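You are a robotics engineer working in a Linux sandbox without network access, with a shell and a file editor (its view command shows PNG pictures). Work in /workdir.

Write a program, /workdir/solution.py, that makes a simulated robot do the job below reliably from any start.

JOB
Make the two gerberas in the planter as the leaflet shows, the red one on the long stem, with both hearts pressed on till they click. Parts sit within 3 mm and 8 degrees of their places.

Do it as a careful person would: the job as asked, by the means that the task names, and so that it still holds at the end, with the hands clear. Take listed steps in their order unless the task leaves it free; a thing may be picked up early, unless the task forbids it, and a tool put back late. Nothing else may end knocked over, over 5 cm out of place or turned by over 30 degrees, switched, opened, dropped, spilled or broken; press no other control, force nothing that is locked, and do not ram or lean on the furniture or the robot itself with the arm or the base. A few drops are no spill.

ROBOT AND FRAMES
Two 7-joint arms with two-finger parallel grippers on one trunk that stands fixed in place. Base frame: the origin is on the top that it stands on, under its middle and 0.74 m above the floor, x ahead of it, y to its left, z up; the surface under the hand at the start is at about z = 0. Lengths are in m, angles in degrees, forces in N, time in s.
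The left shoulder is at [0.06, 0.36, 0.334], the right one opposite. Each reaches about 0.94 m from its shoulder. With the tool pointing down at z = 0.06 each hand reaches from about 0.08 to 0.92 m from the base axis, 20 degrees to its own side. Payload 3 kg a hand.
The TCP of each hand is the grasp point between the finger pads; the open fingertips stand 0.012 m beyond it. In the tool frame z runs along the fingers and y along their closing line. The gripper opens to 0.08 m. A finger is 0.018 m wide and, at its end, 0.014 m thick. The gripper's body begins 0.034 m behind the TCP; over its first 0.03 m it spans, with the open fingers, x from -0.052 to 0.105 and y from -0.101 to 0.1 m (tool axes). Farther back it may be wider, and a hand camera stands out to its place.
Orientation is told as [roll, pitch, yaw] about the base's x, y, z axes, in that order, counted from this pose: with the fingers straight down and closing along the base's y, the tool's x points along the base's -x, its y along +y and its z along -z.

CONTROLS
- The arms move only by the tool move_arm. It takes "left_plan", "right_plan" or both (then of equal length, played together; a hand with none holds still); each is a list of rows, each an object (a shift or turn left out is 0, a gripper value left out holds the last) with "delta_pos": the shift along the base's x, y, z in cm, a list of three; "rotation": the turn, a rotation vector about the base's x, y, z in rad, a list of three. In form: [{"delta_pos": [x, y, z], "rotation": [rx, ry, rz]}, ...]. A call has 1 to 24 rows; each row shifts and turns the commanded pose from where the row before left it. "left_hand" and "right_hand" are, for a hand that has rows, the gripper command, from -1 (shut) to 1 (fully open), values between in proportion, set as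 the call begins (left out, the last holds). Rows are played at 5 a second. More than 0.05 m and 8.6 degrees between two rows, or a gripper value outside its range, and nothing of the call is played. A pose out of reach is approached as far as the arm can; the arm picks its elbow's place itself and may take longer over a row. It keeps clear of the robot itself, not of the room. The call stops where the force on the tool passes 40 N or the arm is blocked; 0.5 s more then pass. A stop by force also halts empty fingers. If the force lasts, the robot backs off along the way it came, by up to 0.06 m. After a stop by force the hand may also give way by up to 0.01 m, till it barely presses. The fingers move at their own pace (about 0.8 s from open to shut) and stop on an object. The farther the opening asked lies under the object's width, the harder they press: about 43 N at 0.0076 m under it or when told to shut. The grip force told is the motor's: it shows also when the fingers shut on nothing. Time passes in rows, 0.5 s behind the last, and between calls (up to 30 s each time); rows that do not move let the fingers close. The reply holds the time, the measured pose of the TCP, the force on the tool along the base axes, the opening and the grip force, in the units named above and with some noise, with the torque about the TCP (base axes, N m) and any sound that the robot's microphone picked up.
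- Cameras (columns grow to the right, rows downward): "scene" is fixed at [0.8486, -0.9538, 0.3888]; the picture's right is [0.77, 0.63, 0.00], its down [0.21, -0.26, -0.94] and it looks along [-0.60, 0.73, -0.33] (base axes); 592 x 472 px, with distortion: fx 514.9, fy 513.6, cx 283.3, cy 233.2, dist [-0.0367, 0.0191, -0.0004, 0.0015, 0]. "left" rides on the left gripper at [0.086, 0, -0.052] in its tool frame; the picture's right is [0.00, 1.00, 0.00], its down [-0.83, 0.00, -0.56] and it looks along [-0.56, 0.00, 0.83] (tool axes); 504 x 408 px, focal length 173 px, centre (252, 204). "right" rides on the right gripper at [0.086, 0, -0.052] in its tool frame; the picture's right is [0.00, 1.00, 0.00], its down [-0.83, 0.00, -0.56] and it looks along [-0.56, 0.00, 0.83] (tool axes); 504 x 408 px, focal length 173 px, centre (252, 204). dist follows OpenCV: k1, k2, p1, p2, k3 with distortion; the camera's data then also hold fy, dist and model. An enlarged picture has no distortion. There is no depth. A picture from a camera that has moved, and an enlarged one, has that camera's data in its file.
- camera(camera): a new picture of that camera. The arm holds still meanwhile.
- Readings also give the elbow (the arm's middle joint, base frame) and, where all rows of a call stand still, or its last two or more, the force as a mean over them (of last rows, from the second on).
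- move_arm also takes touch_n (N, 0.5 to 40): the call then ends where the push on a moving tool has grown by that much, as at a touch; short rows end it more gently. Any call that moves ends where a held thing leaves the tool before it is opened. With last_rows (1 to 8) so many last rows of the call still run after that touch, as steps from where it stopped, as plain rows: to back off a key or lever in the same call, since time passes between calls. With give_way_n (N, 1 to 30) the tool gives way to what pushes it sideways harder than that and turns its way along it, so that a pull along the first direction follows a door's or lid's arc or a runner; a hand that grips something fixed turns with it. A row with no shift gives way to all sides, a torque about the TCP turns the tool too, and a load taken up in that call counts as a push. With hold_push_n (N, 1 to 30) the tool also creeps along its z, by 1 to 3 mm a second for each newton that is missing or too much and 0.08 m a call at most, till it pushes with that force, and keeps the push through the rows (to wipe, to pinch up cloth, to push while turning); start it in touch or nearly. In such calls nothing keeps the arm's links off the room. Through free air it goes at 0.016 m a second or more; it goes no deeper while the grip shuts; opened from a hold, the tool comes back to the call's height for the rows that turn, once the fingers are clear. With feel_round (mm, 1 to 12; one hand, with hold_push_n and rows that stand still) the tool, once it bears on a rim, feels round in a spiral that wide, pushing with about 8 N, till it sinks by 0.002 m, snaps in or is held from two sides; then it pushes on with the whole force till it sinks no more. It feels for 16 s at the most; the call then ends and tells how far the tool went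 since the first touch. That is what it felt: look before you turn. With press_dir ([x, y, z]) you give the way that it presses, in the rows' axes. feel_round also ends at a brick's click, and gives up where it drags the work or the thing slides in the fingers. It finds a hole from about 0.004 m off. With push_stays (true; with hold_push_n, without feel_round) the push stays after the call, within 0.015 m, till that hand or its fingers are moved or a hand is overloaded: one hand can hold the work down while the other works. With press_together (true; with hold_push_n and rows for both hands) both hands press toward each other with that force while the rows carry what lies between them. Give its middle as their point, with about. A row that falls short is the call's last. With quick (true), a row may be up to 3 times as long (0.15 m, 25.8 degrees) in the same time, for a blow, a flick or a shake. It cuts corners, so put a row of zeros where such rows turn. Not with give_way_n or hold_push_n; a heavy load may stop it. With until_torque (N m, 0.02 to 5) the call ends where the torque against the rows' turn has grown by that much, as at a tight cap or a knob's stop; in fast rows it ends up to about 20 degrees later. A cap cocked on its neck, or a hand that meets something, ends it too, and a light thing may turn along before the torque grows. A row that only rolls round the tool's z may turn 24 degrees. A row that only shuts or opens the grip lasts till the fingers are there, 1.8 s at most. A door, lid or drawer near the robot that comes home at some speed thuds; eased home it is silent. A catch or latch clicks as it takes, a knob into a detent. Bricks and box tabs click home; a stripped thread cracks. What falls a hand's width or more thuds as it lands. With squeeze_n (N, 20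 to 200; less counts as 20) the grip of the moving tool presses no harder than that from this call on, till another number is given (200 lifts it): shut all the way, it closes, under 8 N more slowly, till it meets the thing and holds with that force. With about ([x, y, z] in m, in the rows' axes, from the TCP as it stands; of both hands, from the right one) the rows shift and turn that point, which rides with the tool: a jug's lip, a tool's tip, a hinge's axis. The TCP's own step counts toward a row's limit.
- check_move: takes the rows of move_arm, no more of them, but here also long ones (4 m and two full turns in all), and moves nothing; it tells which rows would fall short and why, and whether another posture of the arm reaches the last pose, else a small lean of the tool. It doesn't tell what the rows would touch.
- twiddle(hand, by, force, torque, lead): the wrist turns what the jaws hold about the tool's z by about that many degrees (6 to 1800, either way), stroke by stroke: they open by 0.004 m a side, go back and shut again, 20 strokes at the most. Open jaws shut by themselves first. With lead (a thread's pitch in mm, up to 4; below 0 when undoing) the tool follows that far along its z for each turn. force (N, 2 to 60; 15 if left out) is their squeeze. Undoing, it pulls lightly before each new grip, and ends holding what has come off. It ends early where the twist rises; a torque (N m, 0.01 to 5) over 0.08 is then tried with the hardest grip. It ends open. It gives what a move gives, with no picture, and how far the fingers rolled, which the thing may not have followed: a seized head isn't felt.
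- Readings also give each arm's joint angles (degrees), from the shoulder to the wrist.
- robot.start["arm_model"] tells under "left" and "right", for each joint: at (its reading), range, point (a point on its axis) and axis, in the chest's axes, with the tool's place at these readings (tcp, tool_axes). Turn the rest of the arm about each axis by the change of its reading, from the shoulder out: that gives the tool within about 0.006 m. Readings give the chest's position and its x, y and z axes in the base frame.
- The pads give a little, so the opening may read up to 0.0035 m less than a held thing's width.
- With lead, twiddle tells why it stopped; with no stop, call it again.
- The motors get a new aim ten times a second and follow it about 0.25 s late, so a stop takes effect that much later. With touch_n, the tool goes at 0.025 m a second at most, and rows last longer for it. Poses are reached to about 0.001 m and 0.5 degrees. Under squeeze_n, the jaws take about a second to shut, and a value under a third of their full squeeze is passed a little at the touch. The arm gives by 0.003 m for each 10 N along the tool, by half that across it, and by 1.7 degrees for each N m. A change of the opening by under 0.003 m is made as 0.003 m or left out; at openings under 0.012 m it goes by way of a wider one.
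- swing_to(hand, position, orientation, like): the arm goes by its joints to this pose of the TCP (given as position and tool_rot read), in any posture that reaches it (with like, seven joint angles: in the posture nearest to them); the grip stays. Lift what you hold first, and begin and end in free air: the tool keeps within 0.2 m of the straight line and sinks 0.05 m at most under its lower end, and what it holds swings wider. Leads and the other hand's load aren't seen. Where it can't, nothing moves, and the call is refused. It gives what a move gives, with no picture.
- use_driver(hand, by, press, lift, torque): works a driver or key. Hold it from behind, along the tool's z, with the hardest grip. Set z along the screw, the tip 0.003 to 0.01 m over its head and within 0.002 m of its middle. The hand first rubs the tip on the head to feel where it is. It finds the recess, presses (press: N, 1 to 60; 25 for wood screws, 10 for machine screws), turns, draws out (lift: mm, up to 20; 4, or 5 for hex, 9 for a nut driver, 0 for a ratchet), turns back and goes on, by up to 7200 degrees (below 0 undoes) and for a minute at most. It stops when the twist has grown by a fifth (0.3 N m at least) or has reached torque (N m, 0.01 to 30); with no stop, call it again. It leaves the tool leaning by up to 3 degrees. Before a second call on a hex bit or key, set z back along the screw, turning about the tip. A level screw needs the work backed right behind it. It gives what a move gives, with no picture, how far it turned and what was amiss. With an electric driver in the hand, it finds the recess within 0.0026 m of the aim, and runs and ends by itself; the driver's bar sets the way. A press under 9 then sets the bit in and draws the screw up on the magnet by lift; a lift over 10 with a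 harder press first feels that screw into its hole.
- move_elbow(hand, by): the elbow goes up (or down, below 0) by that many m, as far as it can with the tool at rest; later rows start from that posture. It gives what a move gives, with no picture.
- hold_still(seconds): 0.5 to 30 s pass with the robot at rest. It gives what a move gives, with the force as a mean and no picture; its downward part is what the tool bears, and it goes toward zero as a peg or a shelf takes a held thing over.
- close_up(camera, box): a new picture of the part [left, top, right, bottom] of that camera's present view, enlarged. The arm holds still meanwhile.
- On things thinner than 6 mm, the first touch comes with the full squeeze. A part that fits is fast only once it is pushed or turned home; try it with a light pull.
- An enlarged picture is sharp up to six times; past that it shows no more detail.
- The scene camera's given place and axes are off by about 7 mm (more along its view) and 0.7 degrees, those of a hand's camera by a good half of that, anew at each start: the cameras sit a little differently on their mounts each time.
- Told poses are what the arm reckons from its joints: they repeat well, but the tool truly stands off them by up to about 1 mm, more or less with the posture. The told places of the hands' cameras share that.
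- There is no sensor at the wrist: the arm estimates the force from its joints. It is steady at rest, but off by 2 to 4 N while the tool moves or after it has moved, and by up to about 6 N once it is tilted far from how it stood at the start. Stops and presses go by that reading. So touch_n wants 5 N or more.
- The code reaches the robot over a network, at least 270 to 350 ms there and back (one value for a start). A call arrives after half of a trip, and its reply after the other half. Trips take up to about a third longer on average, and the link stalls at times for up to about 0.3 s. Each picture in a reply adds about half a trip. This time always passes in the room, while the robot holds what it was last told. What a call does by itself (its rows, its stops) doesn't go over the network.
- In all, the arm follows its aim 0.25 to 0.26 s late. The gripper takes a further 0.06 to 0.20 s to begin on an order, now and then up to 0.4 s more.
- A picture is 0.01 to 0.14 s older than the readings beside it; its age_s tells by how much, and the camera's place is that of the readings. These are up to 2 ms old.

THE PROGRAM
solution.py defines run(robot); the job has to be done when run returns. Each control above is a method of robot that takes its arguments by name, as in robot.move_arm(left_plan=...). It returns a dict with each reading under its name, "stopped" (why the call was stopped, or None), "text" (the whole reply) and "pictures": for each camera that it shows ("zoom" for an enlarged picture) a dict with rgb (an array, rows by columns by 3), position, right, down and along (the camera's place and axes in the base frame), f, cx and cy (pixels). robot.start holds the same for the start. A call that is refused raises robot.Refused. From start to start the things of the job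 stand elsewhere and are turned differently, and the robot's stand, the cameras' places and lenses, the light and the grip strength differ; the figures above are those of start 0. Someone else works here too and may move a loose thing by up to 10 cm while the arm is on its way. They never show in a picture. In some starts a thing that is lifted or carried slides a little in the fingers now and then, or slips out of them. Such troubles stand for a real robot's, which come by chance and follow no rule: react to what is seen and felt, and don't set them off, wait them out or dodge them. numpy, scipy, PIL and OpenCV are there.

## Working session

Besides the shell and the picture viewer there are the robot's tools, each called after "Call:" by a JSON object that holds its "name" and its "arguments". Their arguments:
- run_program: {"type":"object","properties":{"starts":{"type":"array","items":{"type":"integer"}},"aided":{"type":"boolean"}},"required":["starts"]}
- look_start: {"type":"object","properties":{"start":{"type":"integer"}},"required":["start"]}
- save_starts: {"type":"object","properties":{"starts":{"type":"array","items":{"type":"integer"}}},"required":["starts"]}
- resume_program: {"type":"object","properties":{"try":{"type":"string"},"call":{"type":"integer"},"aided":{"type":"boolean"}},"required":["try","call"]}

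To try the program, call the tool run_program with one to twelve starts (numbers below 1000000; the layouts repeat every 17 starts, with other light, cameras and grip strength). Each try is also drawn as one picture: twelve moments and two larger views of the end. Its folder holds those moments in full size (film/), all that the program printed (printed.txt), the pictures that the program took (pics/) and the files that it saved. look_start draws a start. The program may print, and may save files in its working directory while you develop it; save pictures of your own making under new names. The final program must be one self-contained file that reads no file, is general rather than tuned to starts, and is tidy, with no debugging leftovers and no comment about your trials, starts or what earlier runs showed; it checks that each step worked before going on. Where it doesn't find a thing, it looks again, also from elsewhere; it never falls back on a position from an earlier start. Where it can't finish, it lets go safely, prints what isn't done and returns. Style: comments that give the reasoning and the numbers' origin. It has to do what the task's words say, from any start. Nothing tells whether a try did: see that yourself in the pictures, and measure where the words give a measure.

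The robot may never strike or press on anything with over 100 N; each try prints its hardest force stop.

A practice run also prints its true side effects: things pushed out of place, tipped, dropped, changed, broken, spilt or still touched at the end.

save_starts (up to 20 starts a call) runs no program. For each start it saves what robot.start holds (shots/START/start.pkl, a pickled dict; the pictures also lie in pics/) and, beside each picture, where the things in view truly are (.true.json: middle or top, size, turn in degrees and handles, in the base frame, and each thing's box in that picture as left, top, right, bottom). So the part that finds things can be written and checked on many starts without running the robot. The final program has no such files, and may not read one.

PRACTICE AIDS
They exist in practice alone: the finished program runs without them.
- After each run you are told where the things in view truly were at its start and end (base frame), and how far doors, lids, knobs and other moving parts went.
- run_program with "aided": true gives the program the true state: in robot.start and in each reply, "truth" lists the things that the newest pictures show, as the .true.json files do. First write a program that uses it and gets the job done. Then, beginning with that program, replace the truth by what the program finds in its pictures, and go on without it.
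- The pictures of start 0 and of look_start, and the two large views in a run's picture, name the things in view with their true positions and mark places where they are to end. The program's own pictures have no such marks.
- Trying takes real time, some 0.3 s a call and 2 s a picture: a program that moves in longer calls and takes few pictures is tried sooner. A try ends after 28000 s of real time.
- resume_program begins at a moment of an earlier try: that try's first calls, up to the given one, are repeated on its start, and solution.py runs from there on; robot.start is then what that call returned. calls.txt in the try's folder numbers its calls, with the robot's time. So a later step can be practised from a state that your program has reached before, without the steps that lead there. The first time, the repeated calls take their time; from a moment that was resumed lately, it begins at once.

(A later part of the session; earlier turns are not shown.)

```bash
cd /workdir && cat src/d_hand.py; cat dev_inject4.py; cat runs/046_start182/printed.txt | tail -60
```

```text
# ---------------------------------------------------------------- one arm, hand and camera

CAMERA = np.array([0.086, 0, -0.052])                       # in the tool's axes, as drawn
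CAMERA_AXES = np.array([[0, 1, 0], [-0.8267, 0, -0.5626], [-0.5626, 0, 0.8267]]).T


class Trouble(Exception):
    """A step did not work out; what was begun has to be taken up anew."""


class Refusal(Trouble):
    """The robot would not do as it was told, and nothing has moved."""


class Lost(Trouble):
    """A thing is not where it was last seen."""


class Slipped(Lost):
    """A part has dropped out of the fingers."""


class Impasse(Lost):
    """There is nothing to try, short of looking at it all anew."""


class Hand:
    """Commands to one arm. The readings are shared with the other hand."""

    def __init__(self, robot, name, readings):
        self.robot, self.name, self.readings = robot, name, readings
        self.arm = Arm(name, robot.start)
        self.lens = robot.start["pictures"][name]
        self.other = None
        self.mount = np.zeros(6)        # how the camera sits off its drawn place: shift and turn, in its axes
        self.calibrated = False
        self.held = None                # the part in the fingers, in the tool's axes
        self.bias = 0                   # what to add to where its outline seems to be
        self.askew = False              # whether it has shown not to sit there as it should
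        self.strain = np.zeros(3)       # how far the arm's aim lies beyond the tool, which bears on something
        self.sounds = ""
        self.bound_for = None           # the tool's place and axes at the end of the route that it follows
        self.shunned = []               # such ends at which the present step has gone wrong

    @property
    def tcp(self):
        return np.array(self.readings[self.name + "_position"])

    @property
    def axes(self):
        return Rotation.from_euler("xyz", self.readings[self.name + "_tool_rot"], degrees=True).as_matrix() @ TOOL_DOWN

    @property
    def q(self):
        return np.radians(self.readings[self.name + "_joint angles"]) * self.arm.sign

    @property
    def opening(self):
        return self.readings[self.name + "_width"]

    @property
    def force(self):
        return np.array(self.readings[self.name + "_wrist_force"])

    def load(self):
        return self.held.balls() if self.held else ()

    def carried(self, part=None):
        """The held part, or another that is given in the tool's axes, in the base frame."""
        part = part or self.held
        return Part(part.kind, self.tcp + self.axes @ part.point, self.axes @ part.axis)

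    def call(self, control, **arguments):
        try:
            reply = getattr(self.robot, control)(**arguments)
        except self.robot.Refused as refusal:
            raise Refusal(f"{control} was refused: {refusal}") from None
        self.readings.update((key, reply[key]) for key in reply.keys() & self.readings.keys())
        self.sounds += str(reply.get("heard", ""))
        if self.held and ("left the tool" in str(reply.get("stopped")) or self.opening < 0.4 * self.held.width):
            kind, self.held, self.strain = self.held.kind, None, np.zeros(3)
            raise Slipped(f"the {kind.name} has slipped out of the fingers")
        return reply

    def rows(self, shift, spin=np.zeros(3), step=0.03):
        n = int(np.clip(np.ceil(max(np.linalg.norm(shift) / step, np.linalg.norm(spin) / 0.1)), 1, 24))
        return {self.name + "_plan": [{"delta_pos": (100 * shift / n).tolist(), "rotation": (spin / n).tolist()}] * n}

    def push(self, shift, force):
        """Move slowly against something, until the push has grown by the force. Tells whether the tool bears on it."""
        aim = self.tcp + self.strain + shift
        stopped = self.call("move_arm", touch_n=force, **self.rows(shift, step=0.002))["stopped"]
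        self.strain = np.zeros(3) if stopped else aim - self.tcp
        return bool(stopped) or self.strain[2] < -0.0012

    def go(self, tcp, axes=None, wary=False):
        """Move straight through free air; a wary move ends at a touch."""
        for _ in range(2):
            spin = np.zeros(3) if axes is None else Rotation.from_matrix(axes @ self.axes.T).as_rotvec()
            rows, self.strain = self.rows(tcp - self.tcp - self.strain, spin), np.zeros(3)
            stopped = self.call("move_arm", **rows, **(dict(touch_n=10) if wary else {}))["stopped"]
            # A touch at the very end of the way does no harm.
            if np.linalg.norm(tcp - self.tcp) < (0.0015 if stopped else 0.003):
                return
            if stopped:
                break
        raise Trouble(f"the {self.name} hand did not get there: {stopped or 'out of reach'}")

    def rise(self, height):
        self.go(self.tcp + height * UP)

    def settle(self, place, spot=np.zeros(3)):
        """Bring a spot that rides with the tool within 0.7 mm of a place; the joints don't move by much less."""
        for _ in range(4):
            miss = place - self.tcp - self.axes @ spot
            if np.linalg.norm(miss) < 0.0007:
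                return
            self.go(self.tcp + miss)

    def can_go(self, *places):
        """Whether the robot's own guard against meeting itself lets the hand go straight from place to place."""
        rows = [row for shift in np.diff([self.tcp, *places], axis=0) for row in self.rows(shift)[self.name + "_plan"]]
        return not any("fall short" in key for key in self.call("check_move", **{self.name + "_plan": rows[:24]}))

    def swing(self, way):
        """Move the joints straight from posture to posture, in legs short enough for swing_to's own limits.
        Tells whether it got to the end; it halts before, where the arm has chosen a posture over 11 degrees off."""
        self.strain, legs = np.zeros(3), [self.q]
        for goal in way:
            count = int((abs(goal - legs[-1]) / [0.8, 0.7, 0.9, 0.9, 1.2, 1.0, 2.2]).max()) + 1
            legs += list(np.linspace(legs[-1], goal, count + 1)[1:])
        for last, q in zip(legs, legs[1:]):
            if abs(last - self.q).max() > 0.2:
                return False
            tcp, axes = self.arm.frames(q)[6]
            try:
                reply = self.call("swing_to", hand=self.name, position=tcp.tolist(), orientation=roll_pitch_yaw(axes),
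                                  like=np.degrees(q * self.arm.sign).tolist())
            except Refusal:
                reply = self.trace(q)
            if reply["stopped"] or np.linalg.norm(tcp - self.tcp) > 0.01:
                raise Trouble(f"the {self.name} arm's swing was stopped: {reply['stopped']}")
        return True

    def trace(self, goal):
        """The same way in rows, which may pass nearer to the other arm than swing_to does."""
        tcp, axes = self.arm.frames(np.linspace(self.q, goal, 25))[6]
        spins = Rotation.from_matrix(axes[1:] @ np.swapaxes(axes[:-1], 1, 2)).as_rotvec()
        plan = {self.name + "_plan": [{"delta_pos": (100 * shift).tolist(), "rotation": spin.tolist()}
                                      for shift, spin in zip(np.diff(tcp, axis=0), spins)]}
        if any("fall short" in key for key in self.call("check_move", **plan)):
            raise Trouble(f"the {self.name} arm would meet the robot itself")
        return self.call("move_arm", **plan)

    def grip(self, opening):
        self.call("move_arm", **{self.name + "_plan": [{}], self.name + "_hand": opening / 0.04 - 1})

    def holds(self, width):
        """The pads give, so the opening reads up to 3.5 mm under the width."""
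        return -0.0036 < self.opening - width < 0.003

    def let_go(self, opening):
        self.held = None
        self.grip(opening)

    def clicked(self):
        return "snap" in self.sounds or "click" in self.sounds

    def shun(self):
        if self.bound_for:
            self.shunned.append(self.bound_for)
        self.bound_for = None

    def seated(self, eye, axes):
        """The camera's true place and axes, from those that it has as drawn."""
        return eye + axes @ self.mount[:3], axes @ Rotation.from_rotvec(self.mount[3:]).as_matrix()

    def seen_through(self, picture):
        """A picture that this camera has just taken."""
        axes = np.column_stack([picture["right"], picture["down"], picture["along"]])
        return View(picture, *self.seated(self.tcp + axes @ (CAMERA @ CAMERA_AXES), axes))

    def look(self):
        return self.seen_through(self.call("camera", camera=self.name)["pictures"][self.name])

    def look_closely(self, places):
        """The whole picture at four times the size, with the detail filled in where these places are."""
        whole = self.look()
        width, height = whole.size
        rgb = cv2.resize(whole.rgb, None, fx=4, fy=4, interpolation=cv2.INTER_CUBIC)
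        tiles = np.floor(whole.pixels(places) / whole.size * 4).astype(int)
        for (i, j), count in zip(*np.unique(tiles, axis=0, return_counts=True)):
            if 0 <= i < 4 and 0 <= j < 4 and count > 0.01 * len(places):
                box = (np.array([i, j, i + 1, j + 1]) * np.tile(whole.size, 2) / 4).tolist()
                tile = self.call("close_up", camera=self.name, box=box)["pictures"]["zoom"]["rgb"]
                area = rgb[j * height:(j + 1) * height, i * width:(i + 1) * width]
                # Each picture has its own exposure.
                gain = np.median(area, (0, 1)) / np.maximum(np.median(tile, (0, 1)), 1)
                area[:] = np.clip(cv2.resize(np.asarray(tile), (width, height)) * gain, 0, 255)
        cx, cy = 4 * (whole.middle + 0.5)
        return View(dict(rgb=rgb, f=4 * whole.f, cx=cx, cy=cy), whole.eye, whole.axes)

    def look_at(self, points, margin):
        """An enlarged picture that holds these points with a margin round them."""
        right, down, along = (self.axes @ CAMERA_AXES).T
        whole = self.seen_through(dict(self.lens, right=right, down=down, along=along))
        points = np.reshape(points, (-1, 3))
        pixels, margin = whole.pixels(points), margin * max(map(whole.scale, points))
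        # Six times is the most that shows more detail.
        half = whole.size * np.clip(((np.ptp(pixels, axis=0) / 2 + margin) / whole.size).max(), 1 / 12, 1 / 2)
        middle = np.clip((pixels.min(0) + pixels.max(0)) / 2, half, whole.size - half)
        box = np.r_[middle - half, middle + half].tolist()
        return self.seen_through(self.call("close_up", camera=self.name, box=box)["pictures"]["zoom"])

    def sighted(self, expected, flat):
        """A part between the fingers as the camera shows it, both in the tool's axes; or None.
        One view can't tell depth, so the part is taken to have moved only square to the direction flat."""
        part = self.carried(expected)
        view = (self.look_at([part.point, part.point - 0.06 * part.axis], 0.015) if part.kind in STEMS
                else self.look_at(part.point, part.kind.width + 0.003))
        ray, match = outline_of(part.kind).sight(view, part.point, part.axis, 0.008)
        if match < 0.3:
            return None
        flat = self.axes @ flat
        point = view.eye + ray * ((part.point - view.eye) @ flat / (ray @ flat))
        return Part(part.kind, (point - self.tcp) @ self.axes, expected.axis)

    def remeasure(self):
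        """Find how the held part sits now. Its weight may have drawn it down along its axis,
        and a stem that has met something may have swung about the closing line, which the pads hold least."""
        held, part = self.held, self.carried()
        if held.kind not in STEMS:
            seen = self.sighted(Part(held.kind, held.point - self.bias, held.axis), np.cross(CLOSING, held.axis))
            if seen is None:
                self.askew = True
                raise Trouble(f"the {held.kind.name} is not between the fingers as it should be")
            held.point += held.axis * ((seen.point + self.bias - held.point) @ held.axis)
            return
        outline, whole = stem_outline(held.kind), self.look_at([part.point, part.foot() - 0.03 * part.axis], 0.015)
        length = held.point @ held.axis
        pivot, lengths = held.point - length * held.axis, length + np.arange(-0.03, 0.005, 0.0005)[:, None]
        options = []
        for swing in np.radians(np.arange(-16, 16.1, 0.5) if self.askew else [0]):
            axis = turn(1, swing) @ held.axis
            tips = self.tcp + (pivot + lengths * axis) @ self.axes.T
            scores = outline.match(whole, tips, self.axes @ axis) - 0.3 * abs(swing)
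            options.append((scores.max(), Part(held.kind, tips[scores.argmax()], self.axes @ axis)))
        part = max(options, key=lambda option: option[0])[1]
        views = [self.look_at([part.point, part.point - 0.06 * part.axis], 0.015), self.look_at(part.foot(), 0.03)]
        # The camera can't tell a shift towards itself from a lean, so the stem is taken to stay between the pads.
        shifts = 0.0003 * np.array([part.axis, self.axes[:, 1]])
        point, axis, _ = outline.polish(views, part.point, part.axis, shifts, 0.003 * across(part.axis))
        self.held = Part(held.kind, (point - self.tcp) @ self.axes, axis @ self.axes)

# ---- development only: pretend that a heart can't be reached while one flower stands
_choose=Job.choose; BLOCKED=[]
def choose(self,room,part,flower=None):
    if len(self.fitted())==8 and not BLOCKED:
        k=int(abs(self.hands[0].robot.start['pictures']['scene']['position'][0])*1e4)%2
        BLOCKED.extend([self.loose(HEART)[0],k]); self.handy=[]; note('>>> INJECT blocked by flower',k)
    g=_choose(self,room,part,flower)
    if BLOCKED and part is BLOCKED[0] and any(apart(p.point,self.sockets[BLOCKED[1]])<.01 for p in room.parts): return g._replace(worth=-1)
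    return g
Job.choose=choose
the large red ring is not where it was
the heart has slipped out of the fingers
the long stem lies where no hand can take it
the long stem lies where no hand can take it
the long stem lies where no hand can take it
the long stem could not be fitted
Not done: the yellow flower lacks its heart; the red flower lacks its long stem, sepal ring, large red ring, small red ring, heart
```

```bash
cd /workdir && ls runs/046_start182/ runs/046_start182/pics | head -60; ls runs/046_start182/pics | wc -l; cat dev_log.py; grep -n "" runs/046_start182/*.txt | grep -v calls.txt | tail -70 | cut -c1-220
```

```text
runs/046_start182/:
calls.txt
cases.pkl
film
film.png
log.txt
pics
printed.txt
search532.pkl
search541.pkl
search549.pkl
search558.pkl
search620.pkl
search680.pkl
solution.py

runs/046_start182/pics:
000_left.json
000_left.png
000_right.json
000_right.png
000_scene.json
000_scene.png
002_left.json
002_left.png
004_right.json
004_right.png
011_left.json
011_left.png
012_zoom.json
012_zoom.png
013_zoom.json
013_zoom.png
014_zoom.json
014_zoom.png
015_zoom.json
015_zoom.png
016_zoom.json
016_zoom.png
017_zoom.json
017_zoom.png
018_right.json
018_right.png
019_zoom.json
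019_zoom.png
020_zoom.json
020_zoom.png
022_zoom.json
022_zoom.png
023_zoom.json
023_zoom.png
024_zoom.json
024_zoom.png
025_zoom.json
025_zoom.png
026_zoom.json
026_zoom.png
030_zoom.json
030_zoom.png
034_zoom.json
568

# ---- development only: a log of the calls
import pickle,time
class Logged:
    def __init__(self,robot):
        self.robot=robot; self.start=robot.start; self.Refused=robot.Refused; self.n=0; self.pics=0; self.truth=robot.start.get('truth'); self.file=open('log.txt','w'); self.t0=time.time()
    def __getattr__(self,name):
        def call(**k):
            import sys
            who=[]; f=sys._getframe(2)
            while f and len(who)<3:
                if f.f_code.co_name not in('call','run','<lambda>','<module>','_run_code','_run_module_code','run_path','_run_module_as_main'): who.append(f.f_code.co_name)
                f=f.f_back
            try: r=getattr(self.robot,name)(**k)
            except self.Refused as e:
                print('REFUSED',name,e,k.get('hand'),np.round(k.get('position',0),3),np.round(k.get('like',0)),file=self.file,flush=True); raise
            self.n+=1
            if r.get('truth') is not None and r.get('pictures'): self.truth=r['truth']
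            n=k.get('hand') or k.get('camera') or ('left' if 'left_plan' in k else 'right')
            line=f"{self.n} {time.time()-self.t0:.0f}s {name} {n} {'<'.join(who)}"
            if name in('camera','close_up'): self.pics+=1; line+=f' #{self.pics}'
            if n+'_position' in r:
                line+=f" t={r['clock']} {r[n+'_position']} {r[n+'_tool_rot']} F{r[n+'_wrist_force']} w={r[n+'_width']} q={np.round(r[n+'_joint angles']).astype(int).tolist()}".replace(', ',',')
                if 'like' in k: line+=' dq=%.1f'%abs(np.array(k['like'])-r[n+'_joint angles']).max()
            extra={a:b for a,b in r.items() if a not in self.start and 'mean' not in a and a not in('truth','pictures','taken','every row is in reach') and 'allow a turn' not in a and 'times' not in a}
            print(line,r.get('stopped') or '',extra or '',file=self.file,flush=True)
            return r
        return call
runs/046_start182/log.txt:914:627 1463s close_up left look_closely<take_stock<fit #238  
runs/046_start182/log.txt:915:628 1465s close_up left look_closely<take_stock<fit #239  
runs/046_start182/log.txt:916:629 1466s close_up left look_closely<take_stock<fit #240  
runs/046_start182/log.txt:917:630 1466s close_up left look_closely<take_stock<fit #241  
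runs/046_start182/log.txt:918:631 1468s camera right look<look_closely<take_stock #242  
runs/046_start182/log.txt:919:632 1469s close_up right look_closely<take_stock<fit #243  
runs/046_start182/log.txt:920:633 1470s close_up right look_closely<take_stock<fit #244  
runs/046_start182/log.txt:921:634 1471s close_up right look_closely<take_stock<fit #245  
runs/046_start182/log.txt:922:635 1472s close_up right look_closely<take_stock<fit #246  
runs/046_start182/log.txt:923:636 1473s close_up right look_closely<take_stock<fit #247  
runs/046_start182/log.txt:924:637 1474s close_up right look_closely<take_stock<fit #248  
runs/046_start182/log.txt:925:638 1474s close_up right look_closely<take_stock<fit #249  
runs/046_start182/log.txt:926:READ False [('sepal rin', 0.242, 0.12), ('large red', 0.446, 0.325), ('small red', 0.242, -0.016), ('heart', 0.483, 0.203), ('heart', 0.142, 0.081), ('long stem', 0.558, 0.216)] [0.258 0.231
runs/046_start182/log.txt:927:639 1481s swing_to left swing<follow<take_stock t=1005.1 [0.4148,0.3254,0.7671] [-0.1,-0.2,-5.7] F[-0.3,-3.5,-0.2] w=0.08 q=[9,-9,-3,58,0,131,0] dq=3.5  
runs/046_start182/log.txt:928:640 1483s swing_to right swing<follow<take_stock t=1006.4 [0.3546,-0.1588,0.7668] [0.2,0.0,34.2] F[-1.0,-0.1,1.4] w=0.0796 q=[40,-9,-5,57,-1,131,1] dq=5.8  
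runs/046_start182/log.txt:929:641 1484s camera left look<look_closely<take_stock #250  
runs/046_start182/log.txt:930:642 1485s close_up left look_closely<take_stock<fit #251  
runs/046_start182/log.txt:931:643 1486s close_up left look_closely<take_stock<fit #252  
runs/046_start182/log.txt:932:644 1487s close_up left look_closely<take_stock<fit #253  
runs/046_start182/log.txt:933:645 1488s close_up left look_closely<take_stock<fit #254  
runs/046_start182/log.txt:934:646 1489s close_up left look_closely<take_stock<fit #255  
runs/046_start182/log.txt:935:647 1490s close_up left look_closely<take_stock<fit #256  
runs/046_start182/log.txt:936:648 1492s camera right look<look_closely<take_stock #257  
runs/046_start182/log.txt:937:649 1493s close_up right look_closely<take_stock<fit #258  
runs/046_start182/log.txt:938:650 1494s close_up right look_closely<take_stock<fit #259  
runs/046_start182/log.txt:939:651 1495s close_up right look_closely<take_stock<fit #260  
runs/046_start182/log.txt:940:652 1496s close_up right look_closely<take_stock<fit #261  
runs/046_start182/log.txt:941:653 1496s close_up right look_closely<take_stock<fit #262  
runs/046_start182/log.txt:942:654 1497s close_up right look_closely<take_stock<fit #263  
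runs/046_start182/log.txt:943:READ False [('sepal rin', 0.242, 0.12), ('large red', 0.446, 0.325), ('small red', 0.242, -0.016), ('heart', 0.483, 0.203), ('heart', 0.142, 0.081), ('long stem', 0.558, 0.216)] [0.258 0.231
runs/046_start182/log.txt:944:655 1509s swing_to left swing<follow<take_stock t=1020.2 [0.3325,0.1307,0.7674] [0.3,-0.1,-40.3] F[-1.2,-0.4,-1.1] w=0.08 q=[39,-9,1,58,0,131,0] dq=3.0  
runs/046_start182/log.txt:945:656 1512s swing_to left swing<follow<take_stock t=1022.2 [0.1551,0.0169,0.7674] [0.0,0.2,-74.4] F[1.9,-2.1,-1.7] w=0.08 q=[71,-8,3,57,1,132,0] dq=3.6  
runs/046_start182/log.txt:946:657 1513s camera left look<look_closely<take_stock #264  
runs/046_start182/log.txt:947:658 1513s close_up left look_closely<take_stock<fit #265  
runs/046_start182/log.txt:948:659 1514s close_up left look_closely<take_stock<fit #266  
runs/046_start182/log.txt:949:660 1516s close_up left look_closely<take_stock<fit #267  
runs/046_start182/log.txt:950:661 1517s close_up left look_closely<take_stock<fit #268  
runs/046_start182/log.txt:951:662 1518s close_up left look_closely<take_stock<fit #269  
runs/046_start182/log.txt:952:663 1518s close_up left look_closely<take_stock<fit #270  
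runs/046_start182/log.txt:953:664 1519s close_up left look_closely<take_stock<fit #271  
runs/046_start182/log.txt:954:665 1521s camera right look<look_closely<take_stock #272  
runs/046_start182/log.txt:955:666 1522s close_up right look_closely<take_stock<fit #273  
runs/046_start182/log.txt:956:667 1522s close_up right look_closely<take_stock<fit #274  
runs/046_start182/log.txt:957:668 1524s close_up right look_closely<take_stock<fit #275  
runs/046_start182/log.txt:958:669 1525s close_up right look_closely<take_stock<fit #276  
runs/046_start182/log.txt:959:670 1525s close_up right look_closely<take_stock<fit #277  
runs/046_start182/log.txt:960:671 1526s close_up right look_closely<take_stock<fit #278  
runs/046_start182/log.txt:961:READ False [('sepal rin', 0.242, 0.12), ('large red', 0.446, 0.325), ('small red', 0.242, -0.016), ('heart', 0.483, 0.203), ('heart', 0.142, 0.081), ('long stem', 0.558, 0.216)] [0.258 0.231
runs/046_start182/log.txt:962:672 1541s move_arm left grip<look_round<examine t=1037.5 [0.1552,0.0168,0.767] [-0.2,0.2,-74.3] F[1.8,-1.6,-1.0] w=0.08 q=[71,-8,3,57,1,132,0]  
runs/046_start182/log.txt:963:673 1544s swing_to left swing<follow<travel t=1040.1 [0.2411,0.0148,0.6358] [0.4,0.2,-20.9] F[2.0,-1.5,-1.9] w=0.08 q=[62,-22,0,96,0,106,41] dq=1.4  
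runs/046_start182/log.txt:964:674 1548s swing_to left swing<follow<travel t=1042.2 [0.2917,0.0846,0.4498] [0.0,0.1,32.2] F[1.8,-0.7,-2.1] w=0.08 q=[49,-36,0,136,0,81,82] dq=0.8  
runs/046_start182/log.txt:965:675 1550s swing_to left swing<follow<travel t=1044.4 [0.4016,0.1021,0.1753] [0.0,0.1,44.9] F[1.2,-1.0,-0.2] w=0.08 q=[40,-4,-3,151,0,34,82] dq=2.7  
runs/046_start182/log.txt:966:676 1551s close_up left look_at<look_round<examine #279  
runs/046_start182/log.txt:967:677 1554s swing_to left swing<follow<travel t=1048.0 [0.5306,0.1549,0.2854] [0.1,0.1,-30.1] F[1.1,-2.0,-0.2] w=0.08 q=[35,-3,-11,129,-1,54,-6] dq=11.1  
runs/046_start182/log.txt:968:678 1557s close_up left look_at<look_round<examine #280  
runs/046_start182/log.txt:969:679 1559s swing_to left swing<follow<travel t=1051.8 [0.5113,0.2936,0.1749] [-0.2,-0.1,-104.7] F[0.7,-4.2,-1.2] w=0.08 q=[27,0,-19,145,0,35,-96] dq=18.6  
runs/046_start182/log.txt:970:680 1561s close_up left look_at<look_round<examine #281  
runs/046_start182/log.txt:971:>>> SEARCH long stem [0.482 0.183 0.007] score 1.72 [0.482 0.183 0.007] tilt 88 pics 281
runs/046_start182/log.txt:972:>>> the long stem lies where no hand can take it
runs/046_start182/log.txt:973:>>> the long stem could not be fitted
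runs/046_start182/log.txt:974:681 1583s swing_to left swing<follow<rest t=1064.5 [0.5677,0.1849,0.4847] [-0.3,-0.4,-67.3] F[1.3,-0.7,-1.3] w=0.08 q=[30,-4,-10,101,0,83,-48] dq=1.2  
runs/046_start182/log.txt:975:682 1586s swing_to left swing<follow<rest t=1066.8 [0.3691,0.1814,0.7673] [0.1,-0.2,-30.2] F[0.5,-1.2,-0.2] w=0.08 q=[31,-9,-1,58,0,131,0] dq=1.1  
runs/046_start182/log.txt:976:>>> Not done: the yellow flower lacks its heart; the red flower lacks its long stem, sepal ring, large red ring, small red ring, heart
runs/046_start182/printed.txt:1:the large red ring is not where it was
runs/046_start182/printed.txt:2:the heart has slipped out of the fingers
runs/046_start182/printed.txt:3:the long stem lies where no hand can take it
runs/046_start182/printed.txt:4:the long stem lies where no hand can take it
runs/046_start182/printed.txt:5:the long stem lies where no hand can take it
runs/046_start182/printed.txt:6:the long stem could not be fitted
runs/046_start182/printed.txt:7:Not done: the yellow flower lacks its heart; the red flower lacks its long stem, sepal ring, large red ring, small red ring, heart
```

```bash
cd /workdir && grep -n "put_back" runs/046_start182/log.txt | head -3; n=$(grep -n "put_back" runs/046_start182/log.txt | head -1 | cut -d: -f1); sed -n "$((n-32)),$((n+12))p" runs/046_start182/log.txt | cut -c1-230
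```

```text
718:450 1079s check_move right can_go<approach<put_back  
719:451 1083s move_arm right go<put_back<set_aside t=728.0 [0.4748,0.076,0.205] [0.0,3.6,79.8] F[-0.9,-0.6,0.7] w=0.0053 q=[52,19,-6,112,0,52,-33]  
720:452 1088s move_arm right push<put_back<set_aside t=730.6 [0.4749,0.076,0.1918] [0.0,3.6,79.8] F[-1.9,-3.0,2.5] w=0.0053 q=[52,20,-6,112,0,50,-33] stopped in row 9 (right hand): the force on the tool changed by as much as was asked; the commanded pose now lies on the row's line, as far along as the tool got {'stopped in row 9 (right hand)': "the force on the tool changed by as much as was asked; the commanded pose now lies on the row's line, as far along as the tool got"}
420 984s swing_to right swing<follow<travel t=672.8 [0.3199,0.314,0.1954] [0.2,0.1,167.6] F[-0.4,-1.1,0.4] w=0.032 q=[66,39,4,82,-3,60,-97] dq=2.8  
421 986s swing_to right swing<follow<travel t=674.7 [0.1985,0.2386,0.2624] [-0.1,0.0,164.8] F[0.6,-0.3,1.9] w=0.032 q=[72,15,5,109,-2,56,-87] dq=5.1  
422 986s check_move right can_go<approach<pick  
423 990s move_arm right go<pick<pick t=678.7 [0.1992,0.2385,0.1911] [0.2,-0.1,165.3] F[0.1,-2.9,2.5] w=0.032 q=[74,21,3,112,-1,47,-88]  
424 992s move_arm right go<pick<pick t=680.7 [0.1989,0.2387,0.1639] [0.2,-0.1,165.3] F[-2.6,-0.4,2.3] w=0.032 q=[74,24,3,113,-2,44,-87]  
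425 994s move_arm right go<settle<pick t=681.7 [0.1989,0.2388,0.162] [0.2,-0.1,165.3] F[-2.4,-0.8,3.3] w=0.032 q=[74,24,3,113,-2,44,-87]  
426 996s move_arm right grip<close_on<pick t=683.1 [0.1989,0.2388,0.1622] [0.1,-0.1,165.3] F[-2.5,-0.9,3.5] w=0.0179 q=[74,24,3,113,-2,44,-87]  
427 1001s move_arm right go<pick<pick t=684.8 [0.1988,0.2383,0.2622] [0.2,-0.1,165.3] F[-0.3,-0.3,-1.1] w=0.0179 q=[72,15,5,109,-1,56,-87]  
428 1012s swing_to right swing<follow<travel t=689.1 [0.2418,0.12,0.227] [0.0,-0.1,65.3] F[-1.9,1.3,0.8] w=0.0179 q=[72,2,-2,133,0,45,4] dq=2.1  
429 1016s swing_to right swing<follow<travel t=690.5 [0.2423,0.1201,0.0974] [0.0,-0.1,65.3] F[-0.6,-2.1,2.5] w=0.0179 q=[70,18,-1,135,0,27,4] dq=0.8  
430 1016s check_move right can_go<approach<lay_down  
431 1024s move_arm right go<lay_down<set_aside t=694.5 [0.2418,0.1196,0.0268] [0.0,0.0,64.8] F[-0.7,-0.2,3.9] w=0.0179 q=[70,29,0,133,0,18,4]  
432 1028s move_arm right push<lay_down<set_aside t=696.9 [0.2423,0.1204,0.0172] [0.0,-0.1,64.8] F[-0.2,-1.3,1.7] w=0.0179 q=[70,30,0,132,0,18,4] stopped in row 8 (right hand): the force on the tool changed by as much as was asked;
433 1030s move_arm right go<lay_down<set_aside t=698.0 [0.2422,0.1204,0.0172] [0.0,-0.1,64.8] F[-0.4,-1.2,1.2] w=0.0179 q=[70,30,0,132,0,18,4]  
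434 1032s move_arm right grip<let_go<lay_down t=699.2 [0.2422,0.1204,0.0171] [0.0,-0.1,64.8] F[-0.7,-1.3,0.6] w=0.032 q=[70,30,0,132,0,18,4]  
435 1033s move_arm right go<lay_down<set_aside t=700.7 [0.2414,0.1193,0.0969] [0.0,-0.1,64.8] F[1.3,-1.2,-0.1] w=0.032 q=[69,18,0,135,0,27,5]  
PICK long stem [0.199 0.239 0.186] right worth 0.020 pitch 0.00 False tilt 0
436 1041s move_arm right grip<pick<pick t=704.9 [0.2414,0.1195,0.0967] [0.0,-0.1,64.8] F[1.2,-1.2,0.3] w=0.02 q=[69,18,0,135,0,27,5]  
437 1044s swing_to right swing<follow<travel t=707.0 [0.2426,0.1809,0.1922] [1.6,2.6,103.7] F[-0.6,-1.7,-0.1] w=0.02 q=[70,16,1,119,0,48,-32] dq=0.9  
438 1046s swing_to right swing<follow<travel t=708.4 [0.1989,0.2395,0.2685] [-0.1,0.2,110.1] F[0.1,-1.9,-1.8] w=0.02 q=[73,15,5,108,-2,57,-32] dq=4.6  
439 1046s check_move right can_go<approach<pick  
440 1051s move_arm right go<pick<pick t=712.4 [0.1987,0.2386,0.1972] [0.0,-0.2,110.0] F[-0.4,-0.8,3.4] w=0.02 q=[75,20,2,112,-1,47,-32]  
441 1053s move_arm right go<pick<pick t=714.3 [0.1987,0.2384,0.1702] [0.0,-0.2,110.0] F[-0.7,1.0,2.4] w=0.02 q=[74,23,3,113,-1,44,-32]  
442 1055s move_arm right go<settle<pick t=715.4 [0.1993,0.2391,0.1676] [0.0,-0.2,110.0] F[-1.0,0.7,2.0] w=0.02 q=[74,23,3,113,-1,44,-32]  
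443 1057s move_arm right grip<close_on<pick t=716.8 [0.1992,0.2392,0.1679] [0.0,-0.3,110.0] F[-1.0,0.6,2.3] w=0.0053 q=[74,23,3,113,-1,44,-32]  
444 1061s move_arm right go<pick<pick t=718.5 [0.1991,0.2387,0.2686] [0.0,-0.2,110.0] F[-1.5,0.0,-0.1] w=0.0053 q=[73,15,4,109,-1,56,-32]  
445 1063s close_up right look_at<remeasure<remeasure #125  
446 1065s close_up right look_at<remeasure<remeasure #126  
447 1066s close_up right look_at<remeasure<remeasure #127  
SLIDE [ 0.1  0.8 17.8] [3.9 0.5 0.1]
448 1073s swing_to right swing<follow<travel t=723.0 [0.1945,0.1429,0.4498] [0.3,0.1,107.5] F[0.0,0.0,-0.9] w=0.0053 q=[70,-8,5,110,1,78,-33] dq=5.0  
449 1078s swing_to right swing<follow<travel t=725.5 [0.4763,0.0862,0.2364] [0.0,3.6,80.3] F[0.7,-2.1,-0.5] w=0.0053 q=[53,18,-6,109,0,56,-33] dq=1.2  
450 1079s check_move right can_go<approach<put_back  
451 1083s move_arm right go<put_back<set_aside t=728.0 [0.4748,0.076,0.205] [0.0,3.6,79.8] F[-0.9,-0.6,0.7] w=0.0053 q=[52,19,-6,112,0,52,-33]  
452 1088s move_arm right push<put_back<set_aside t=730.6 [0.4749,0.076,0.1918] [0.0,3.6,79.8] F[-1.9,-3.0,2.5] w=0.0053 q=[52,20,-6,112,0,50,-33] stopped in row 9 (right hand): the force on the tool changed by as much as was asked
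453 1090s move_arm right go<put_back<set_aside t=732.4 [0.4754,0.0752,0.1921] [0.0,3.6,79.8] F[-2.0,-2.5,1.8] w=0.0053 q=[52,20,-6,112,0,50,-33]  
454 1092s move_arm right grip<let_go<put_back t=733.7 [0.4751,0.0754,0.1905] [0.0,3.6,79.8] F[-2.4,-2.5,1.6] w=0.0184 q=[52,20,-6,112,0,50,-33]  {'heard': 'thud'}
455 1093s move_arm right go<rise<put_back t=735.1 [0.4756,0.0751,0.2815] [0.0,3.6,79.8] F[-1.7,0.8,1.4] w=0.0184 q=[52,14,-5,108,-1,62,-33]  
PICK heart [0.141 0.081 0.014] right worth 0.020 pitch 0.00 False tilt 0
456 1096s move_arm right grip<pick<pick t=737.9 [0.4756,0.0755,0.2811] [0.0,3.6,79.8] F[-1.5,0.9,1.8] w=0.0423 q=[52,14,-5,108,-1,62,-33]  
457 1098s swing_to right swing<follow<travel t=740.1 [0.322,0.1077,0.1763] [-1.8,3.8,80.7] F[1.4,-2.4,0.4] w=0.0423 q=[40,13,22,127,-11,44,-11] dq=0.2  
458 1099s swing_to right swing<follow<travel t=741.9 [0.1409,0.081,0.1141] [-0.1,-0.1,85.0] F[0.3,-2.7,2.3] w=0.0423 q=[28,12,48,147,-22,26,10] dq=0.6  
459 1099s check_move right can_go<approach<pick  
460 1100s close_up right look_at<measure<pick #128  
   sight 0.89 [-2.9  1.4  0. ] measure
```

```bash
cd /workdir && ls runs/046_start182/pics | grep -E "^44[4-8]"; python3 -c "
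from PIL import Image
ims=[Image.open(f'runs/046_start182/pics/{n}_zoom.png') for n in (445,446,447)]
w=sum(i.width for i in ims); o=Image.new('RGB',(w,ims[0].height)); x=0
for i in ims: o.paste(i,(x,0)); x+=i.width
o.save('/tmp/m.png')
"; cat src/c_fit.py; sed -n 1,140p src/e_find.py
```

```text
# ---------------------------------------------------------------- measuring by outlines

class View:
    """A picture with its camera: the eye's place, and right, down and along as columns."""

    def __init__(self, picture, eye, axes):
        self.rgb = np.asarray(picture["rgb"])
        self.eye, self.axes = eye, axes
        # The camera's data count from the picture's corner; here a pixel's middle is a whole number.
        self.f, self.middle = picture["f"], np.array([picture["cx"], picture["cy"]], float) - 0.5
        self.size = np.array(self.rgb.shape[1::-1])
        self.edge_maps = {}

    def pixels(self, points):
        local = (points - self.eye) @ self.axes
        return local[..., :2] / np.maximum(local[..., 2:], 1e-3) * self.f + self.middle

    def rays(self, pixels):
        flat = (np.asarray(pixels, float) - self.middle) / self.f
        return unit(np.concatenate([flat, np.ones_like(flat[..., :1])], -1) @ self.axes.T)

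    def at_height(self, pixels, z):
        rays = self.rays(pixels)
        return self.eye + rays * ((z - self.eye[2]) / np.minimum(rays[..., 2:], -1e-3))

    def scale(self, point):
        """Pixels to the metre at a point, or amid several."""
        return self.f / max(np.mean((point - self.eye) @ self.axes[:, 2]), 0.02)

    def edges(self, blur):
        """Edge direction as cosine and sine of twice its angle, weighted by how the edge stands out
        from its surroundings. Light, shade and which side is the brighter then don't matter."""
        blur = round(max(blur, 1.0) * 2) / 2
        if blur not in self.edge_maps:
            image = cv2.GaussianBlur(np.log(self.rgb.astype(np.float32) + 20), (0, 0), blur)
            dx, dy = (cv2.Sobel(image, cv2.CV_32F, i, 1 - i) * (blur / 8) for i in (1, 0))
            xx, yy, xy = (dx * dx).sum(2), (dy * dy).sum(2), (dx * dy).sum(2)
            # Steps of under about 3 % are grain.
            usual = 0.5 * (xx + yy) + cv2.GaussianBlur(xx + yy, (0, 0), 2.5 * blur) + 0.012 ** 2
            self.edge_maps[blur] = np.dstack([xx - yy, 2 * xy]) / usual[..., None]
        return self.edge_maps[blur]


def looked_up(image, pixels):
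    return map_coordinates(image, np.moveaxis(pixels, -1, 0)[::-1], order=1)


class Outline:
    """Edges of a round thing, with heights counted from a point on its axis.

    arcs: (radius, height, from, to, weight), in degrees from the side that faces the camera;
    sides: (radius, height, radius, height, weight), the two flanks between two circles;
    rough: how far the true edges stray from these; leaning: whether the thing may stand askew."""

    def __init__(self, arcs, sides=(), rough=0.00015, leaning=False):
        self.arcs, self.sides, self.rough, self.leaning = list(arcs), list(sides), rough, leaning

    def drawn(self, view, point, axis):
        """Pixels along the edges, and their weighted normals in the form that View.edges has. Poses may be arrays."""
        toward = view.eye - point
        toward = toward - axis * dot(toward, axis)[..., None]
        frame = np.stack([unit(toward), np.cross(axis, unit(toward)), axis + 0 * toward], -2)
        points, tangents, weights = [], [], []
        for radius, height, first, last, weight in self.arcs:
            a = np.radians(np.arange(first + 5, last, 10))
            points.append(np.c_[radius * np.cos(a), radius * np.sin(a), height + 0 * a])
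            tangents.append(np.c_[-np.sin(a), np.cos(a), 0 * a])
            weights.append(np.full(len(a), weight / len(a)))
        for r0, h0, r1, h1, weight in self.sides:
            # Flanks show only where the camera stands to the side of the thing.
            cos = min(max(r0, r1) / max(np.linalg.norm(toward, axis=-1).mean(), 1e-6), 1.0)
            for sin in (-np.sqrt(1 - cos * cos), np.sqrt(1 - cos * cos)):
                a, b = np.array([r0 * cos, r0 * sin, h0]), np.array([r1 * cos, r1 * sin, h1])
                points.append(np.linspace(a, b, 10))
                tangents.append(np.tile(unit(b - a), (10, 1)))
                weights.append(np.full(10, weight / 20 * (cos < 0.7)))
        points, weights = point[..., None, :] + np.concatenate(points) @ frame, np.concatenate(weights)
        pixels = view.pixels(points)
        tx, ty = np.moveaxis(unit(view.pixels(points + 1e-4 * np.concatenate(tangents) @ frame) - pixels), -1, 0)
        return pixels, np.stack([ty * ty - tx * tx, -2 * tx * ty], -1) * (weights / weights.sum())[:, None]

    def match(self, view, point, axis, slack=0.0):
        """How well the picture bears the outline out there: about 0 for not at all, 1 for wholly."""
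        pixels, normals = self.drawn(view, point, axis)
        edges = view.edges(max(self.rough, slack) * view.scale(point))
        return sum(dot(looked_up(edges[..., k], pixels), normals[..., k]) for k in (0, 1))

    def search(self, view, point, axis, reach):
        """The best match within reach across the line of sight: the ray to it, and how good it is."""
        pixels, normals = self.drawn(view, point, axis)
        scale = view.scale(point)
        n = int(min(reach * scale, 200)) + 2
        edges = np.pad(view.edges(max(self.rough, 0.0003) * scale), ((n, n), (n, n), (0, 0)))
        score = np.zeros((2 * n + 1, 2 * n + 1), np.float32)
        for (u, v), normal in zip(np.round(pixels).astype(int), normals.astype(np.float32)):
            if 0 <= u < view.size[0] and 0 <= v < view.size[1]:
                score += edges[v:v + 2 * n + 1, u:u + 2 * n + 1] @ normal
        v, u = np.unravel_index(np.argmax(score), score.shape)
        return view.rays(view.pixels(point) + [u - n, v - n]), float(score[v, u])

    def polish(self, views, point, axis, shifts, leans=()):
        """The best match in all views near a pose, free along the given shifts and about the given
        axes of lean. Their lengths are the first steps, in m and rad."""
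        shifts, leans = np.reshape(shifts, (-1, 3)), np.reshape(leans, (-1, 3))

        def pose(x):
            return point + x[:len(shifts)] @ shifts, unit(axis + np.cross(x[len(shifts):] @ leans, axis))

        def misfit(x):
            lean = x[len(shifts):]
            return 0.001 * lean @ lean - np.mean([self.match(view, *pose(x)) for view in views])

        n = len(shifts) + len(leans)
        best = minimize(misfit, np.zeros(n), method="Nelder-Mead",
                        options=dict(initial_simplex=np.vstack([np.zeros(n), np.eye(n)]), xatol=0.03, fatol=1e-3))
        return (*pose(best.x), -best.fun)

    def sight(self, view, point, axis, reach):
        """The ray to the thing's reference point, to a fraction of a pixel, and the match."""
        ray, _ = self.search(view, point, axis, reach)
        point = view.eye + ray * ((point - view.eye) @ axis / (ray @ axis))
        leans = 0.005 * across(axis) if self.leaning else ()
        point, _, match = self.polish([view], point, axis, 0.0002 * across(axis), leans)
        return unit(point - view.eye), match


def meeting_point(eyes, rays, height, doubt):
    """The point nearest to some rays (each good to 0.2 mm), at a height known within the doubt."""
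    rows = [np.eye(3) - np.outer(ray, ray) for ray in rays]
    a = np.vstack(rows + [UP * 0.0002 / doubt])
    b = np.concatenate([row @ eye for row, eye in zip(rows, eyes)] + [[height * 0.0002 / doubt]])
    point = np.linalg.lstsq(a, b, rcond=None)[0]
    return point, max(np.linalg.norm(row @ (point - eye)) for row, eye in zip(rows, eyes))


# Outlines, with radii and heights as fitted to enlarged pictures. Hub: 19 mm wide, a 6.4 mm hole and
# 0.5 mm chamfers. Heart: a fluted drum under a prickly dome. Socket: a brass funnel.
HUB_OUTLINE = Outline([(0.0095, -0.0005, -110, 110, 0.7), (0.009, 0, 0, 360, 0.7), (0.0032, -0.0005, 0, 360, 1),
                       (0.0037, 0, 110, 250, 0.2), (0.0095, -0.009, -70, 70, 0.2)])
HEART_OUTLINE = Outline([(0.014, -0.014, -90, 90, 1), (0.0133, -0.003, 100, 260, 0.6)],
                        [(0.014, -0.013, 0.014, -0.007, 0.3)], rough=0.0007)
SOCKET_OUTLINE = Outline([(0.0079, -0.0003, 0, 360, 1), (0.0058, 0, 0, 360, 0.5), (0.0043, -0.0018, 0, 360, 1)])


def pin_outline(rings=0):
    """A stem's tip and pin, with its collar or the topmost of so many rings."""
    bare = PIN - rings * SEPAL.height
    below = (0.009 if rings else 0.0085, -bare, -140, 140, 1)
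    return Outline([(0.0018, 0, 0, 360, 0.6), (0.003, -0.0018, 110, 250, 0.4), below],
                   [(0.003, 0.001 - bare, 0.003, -0.0018, 0.4 + 15 * bare)], leaning=True)


def stem_outline(kind):
    """A whole stem from its tip, with the shaft and the chamfered foot."""
    pin, foot = pin_outline(), -kind.height
    return Outline(pin.arcs + [(0.004, foot + 0.0017, -90, 90, 0.7), (0.0032, foot, -60, 60, 0.3)],
                   pin.sides + [(0.004, foot + 0.002, 0.004, foot + 0.03, 1), (0.004, foot + 0.03, 0.004, -0.06, 0.7)])


def outline_of(kind):
    return pin_outline() if kind in STEMS else HEART_OUTLINE if kind is HEART else HUB_OUTLINE


# ---------------------------------------------------------------- finding things from high above

CELL = 0.002
GRID = np.moveaxis(np.mgrid[-0.2:0.95:CELL, -0.9:0.9:CELL, 0:1], 0, -1)[:, :, 0]      # all the table within reach
FELT = np.array([0.194, 0.054])             # the planter's green top, inside its frame
SOCKET_PITCH, HOLE_PITCH = 0.116, 0.1       # of the planter and of the block
FALL = 0.5                                  # a part may drop 0.2 m before the hand halts, and bounce 0.3 m farther


def features(view):
    """Rays to a picture's SIFT features, and their descriptors."""
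    grey = cv2.cvtColor(view.rgb, cv2.COLOR_RGB2GRAY)
    size = 1000 / view.size[0]
    grey = cv2.resize(grey, None, fx=size, fy=size, interpolation=cv2.INTER_AREA if size < 1 else cv2.INTER_CUBIC)
    spots, descriptors = cv2.SIFT_create(3000).detectAndCompute(grey, None)
    return view.rays((np.reshape([spot.pt for spot in spots], (-1, 2)) + 0.5) / size - 0.5), descriptors


def stereo(one, two):
    """The places of features that two views share."""
    (a, ours), (b, theirs), base = features(one), features(two), two.eye - one.eye
    if min(len(a), len(b)) < 2:
        return np.zeros((0, 3))
    # Partners lie in one plane with both eyes, up to the cameras' errors of about 1.5 degrees.
    possible = (abs(unit(np.cross(a, base)) @ b.T) < 0.025).astype(np.uint8)
    pairs = [best[0] for best in cv2.BFMatcher().knnMatch(ours, theirs, 2, mask=possible)
             if len(best) == 2 and best[0].distance < 0.7 * best[1].distance]
    a, b = a[[pair.queryIdx for pair in pairs]], b[[pair.trainIdx for pair in pairs]]
    cos = dot(a, b)
    depth = (a @ base - cos * (b @ base)) / np.maximum(1 - cos * cos, 1e-6)
    return (one.eye + a * depth[:, None])[(depth > 0) & (cos < 0.996)]


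def find_leaflet(pairs):
    """The leaflet, from pairs of views: most features lie on its print, in a plane of known lean."""
    points = np.vstack([stereo(*pair) for pair in pairs])
    points = points[(points[:, 2] > 0.015) & (points[:, 2] < LEAFLET_HEIGHT + 0.01) & (apart(points, 0) < 1.2)]
    if len(points) < 40:
        return None
    setback = points[:, 2] * np.tan(LEAFLET_LEAN)

    def off(x):
        return points @ heading(x[0]) - setback - x[1]

    guess = max(((yaw, offset) for yaw in np.radians(np.arange(-120, 121, 3)) for offset in np.arange(0.1, 1, 0.008)),
                key=lambda x: (abs(off(x)) < 0.008).sum())
    yaw, offset = least_squares(off, guess, loss="cauchy", f_scale=0.004).x
    back = heading(yaw)
    along = points[abs(off((yaw, offset))) < 0.012] @ np.cross(UP, back)
    along = max((along[abs(along - middle) < LEAFLET_WIDTH / 2] for middle in along), key=len, default=along)
    if len(along) < 40:
        return None
    first, last = np.percentile(along, [1, 99])
    # Where the print hasn't all been seen, the rest of it may lie to either side.
    half = LEAFLET_WIDTH - 0.01 - (last - first) / 2
    return back * offset + np.cross(UP, back) * (first + last) / 2, back, half


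def work_area(room, points):
    """Whether table places lie within the arms' reach and before the strip along the wall."""
    middle, back, _ = room.leaflet
    return ((points - middle) @ back < STORE_FRONT + 0.02) & (apart(points, 0) < 0.92)


class Chart:
    """A view with its colours counted from the table's own, which takes out the light's cast."""

    def __init__(self, view, room):
        self.view = view
        self.free = work_area(room, GRID)
        # The leaflet has flowers and hearts printed on it.
        self.cover(room.leaflet_corners())
        table = GRID[::3, ::3][(self.free & (GRID[..., 0] > 0) & (apart(GRID, 0) < 0.7))[::3, ::3]]
        table = np.log(self.sample(table[None])[0] + 10.0)
        # In any light the table is paler than the kit's wood and petals, which may fill most of a close view.
        table = table[(table.min(1) > np.log(30)) & (np.ptp(table, axis=1) < 0.42)]
        self.white = np.median(table, axis=0) if len(table) > 5 else np.full(3, np.log(200.0))

    def sample(self, points):
        pixels = self.view.pixels(points).astype(np.float32)
        return cv2.remap(self.view.rgb, pixels[..., 0], pixels[..., 1], cv2.INTER_LINEAR)

    def shows(self, colour, points=None):
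        """Where a two-dimensional array of places, or else the picture, has a colour. The limits lie midway
        between the things' logarithms of red over green, green over blue and brightness (given in brackets)."""
        rgb = self.view.rgb if points is None else self.sample(points)
        r, g, b = np.moveaxis(np.log(rgb + np.float32(10)) - self.white, -1, 0)
        warm, yellow, bright = r - g, g - b, np.maximum(r, g)
        tests = {"red": [warm > 0.55],                                                          # (1.0, -0.1, 0)
                 "yellow": [yellow > 0.7, warm > -0.05, warm < 0.55, bright > -0.4],            # (0.2, 1.1, 0.1)
                 "green": [warm < -0.12, yellow > 0.03],                                        # (-0.3, 0.3, -0.5)
                 "brown": [warm > 0.05, warm < 0.55, yellow > 0, bright < -0.35],               # (0.2, 0.2, -0.7)
                 "wood": [warm > 0.1, warm < 0.4, yellow > 0.08, yellow < 0.4, bright > -0.6],  # (0.2, 0.2, -0.15)
                 "table": [abs(warm) < 0.1, abs(yellow) < 0.15, bright > -0.45]}
        return np.logical_and.reduce(tests[colour])

    def cover(self, corners):
        """Leave out what lies behind a convex thing with these corners."""
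        flat = self.view.at_height(self.view.pixels(corners), 0.005)
        cells = np.clip((flat - GRID[0, 0])[:, 1::-1] / CELL, -9999, 9999).round().astype(np.int32)
        self.free = cv2.fillConvexPoly(self.free.astype(np.uint8), cv2.convexHull(cells), 0) > 0

    def strange(self, colour, room):
        """A picture that is 1 where a colour shows, but only 0.5 where something known may account for it."""
        planter, felt = box_corners(room.planter, PLANTER + 0.004), box_corners(room.planter, np.append(FELT, 0))
        known = [] if colour == "red" else [(planter[1::2], 0.5)] if colour == "green" else [(planter, 0.5), (felt, 1)]
        known += [(part.corners(), 0.5) for part in room.parts if colour in (part.kind.colour, "brown")]
        if colour == "brown" and room.block:
            known.append((box_corners(room.block, BLOCK + [0.016, 0.016, 0.004]), 0.5))
        weight = np.ones(self.view.rgb.shape[:2], np.float32)
        for corners, value in known + [(room.leaflet_corners(), 0.5)]:
            pixels = np.clip(self.view.pixels(corners), -9999, 9999).astype(np.int32)
            cv2.fillConvexPoly(weight, cv2.convexHull(pixels), value)
        # The heart's golden prickles leave small holes in its brown.
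        return weight * cv2.morphologyEx(self.shows(colour).astype(np.uint8), cv2.MORPH_CLOSE, np.ones((5, 5)))

    def mask(self, colour, height):
        """Where the plane at a height shows a colour, but for what is covered."""
        points = GRID + height * UP
        eye = self.view.eye
        behind = ((eye + (points - eye) * (eye[2] - 0.005) / (eye[2] - height) - GRID[0, 0]) / CELL).astype(np.float32)
        free = cv2.remap(self.free.astype(np.uint8), behind[..., 1], behind[..., 0], cv2.INTER_NEAREST)
        return self.shows(colour, points) * free.astype(np.float32)

    def discs(self, kind, height):
        """(score, place) for the blobs of a kind's size and colour, with none of that colour round them."""
        radius = np.hypot(*np.mgrid[-30:31, -30:31]) * CELL - kind.radius
        score = contrast(self.mask(kind.colour, height), radius < -0.002, (radius > 0.003) & (radius < 0.012))
        # A sepal ring's leaves fill two thirds of their circle.
        score /= 0.65 if kind is SEPAL else 1
        found = []
        while score.max() > 0.6:
            place = GRID.reshape(-1, 3)[score.argmax()]
            # Things on the floor beyond the table's edge have no table round them.
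            round_it = place + (kind.radius + 0.015) * circle(24)[None]
            if height > 0.05 or self.shows("table", round_it).mean() > 0.4:
                found.append((score.max(), place))
            score[apart(GRID, place) < kind.radius + 0.01] = 0Traceback (most recent call last):
  File "<string>", line 3, in <module>
    ims=[Image.open(f'runs/046_start182/pics/{n}_zoom.png') for n in (445,446,447)]
         ~~~~~~~~~~^^^^^^^^^^^^^^^^^^^^^^^^^^^^^^^^^^^^^^^^
    fp = builtins.open(filename, "rb")
FileNotFoundError: [Errno 2] No such file or directory: 'runs/046_start182/pics/445_zoom.png'
```

View /tmp/m.png

```text
The path /tmp/m.png does not exist. Please provide a valid path.
```

```bash
cd /workdir && ls runs/046_start182/pics/*.png | sed -n 126,134p; grep -n "close_up\|camera" runs/046_start182/calls.txt | sed -n 123,129p | cut -c1-150
```

```text
runs/046_start182/pics/409_zoom.png
runs/046_start182/pics/418_zoom.png
runs/046_start182/pics/492_zoom.png
runs/046_start182/pics/493_zoom.png
runs/046_start182/pics/494_zoom.png
runs/046_start182/pics/508_zoom.png
runs/046_start182/pics/511_zoom.png
runs/046_start182/pics/515_zoom.png
runs/046_start182/pics/517_zoom.png
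366:366 562.7 s close_up
375:375 575.1 s close_up
445:445 718.8 s close_up
446:446 719.5 s close_up
447:447 720.0 s close_up
460:460 742.5 s close_up
463:463 747.7 s close_up
```

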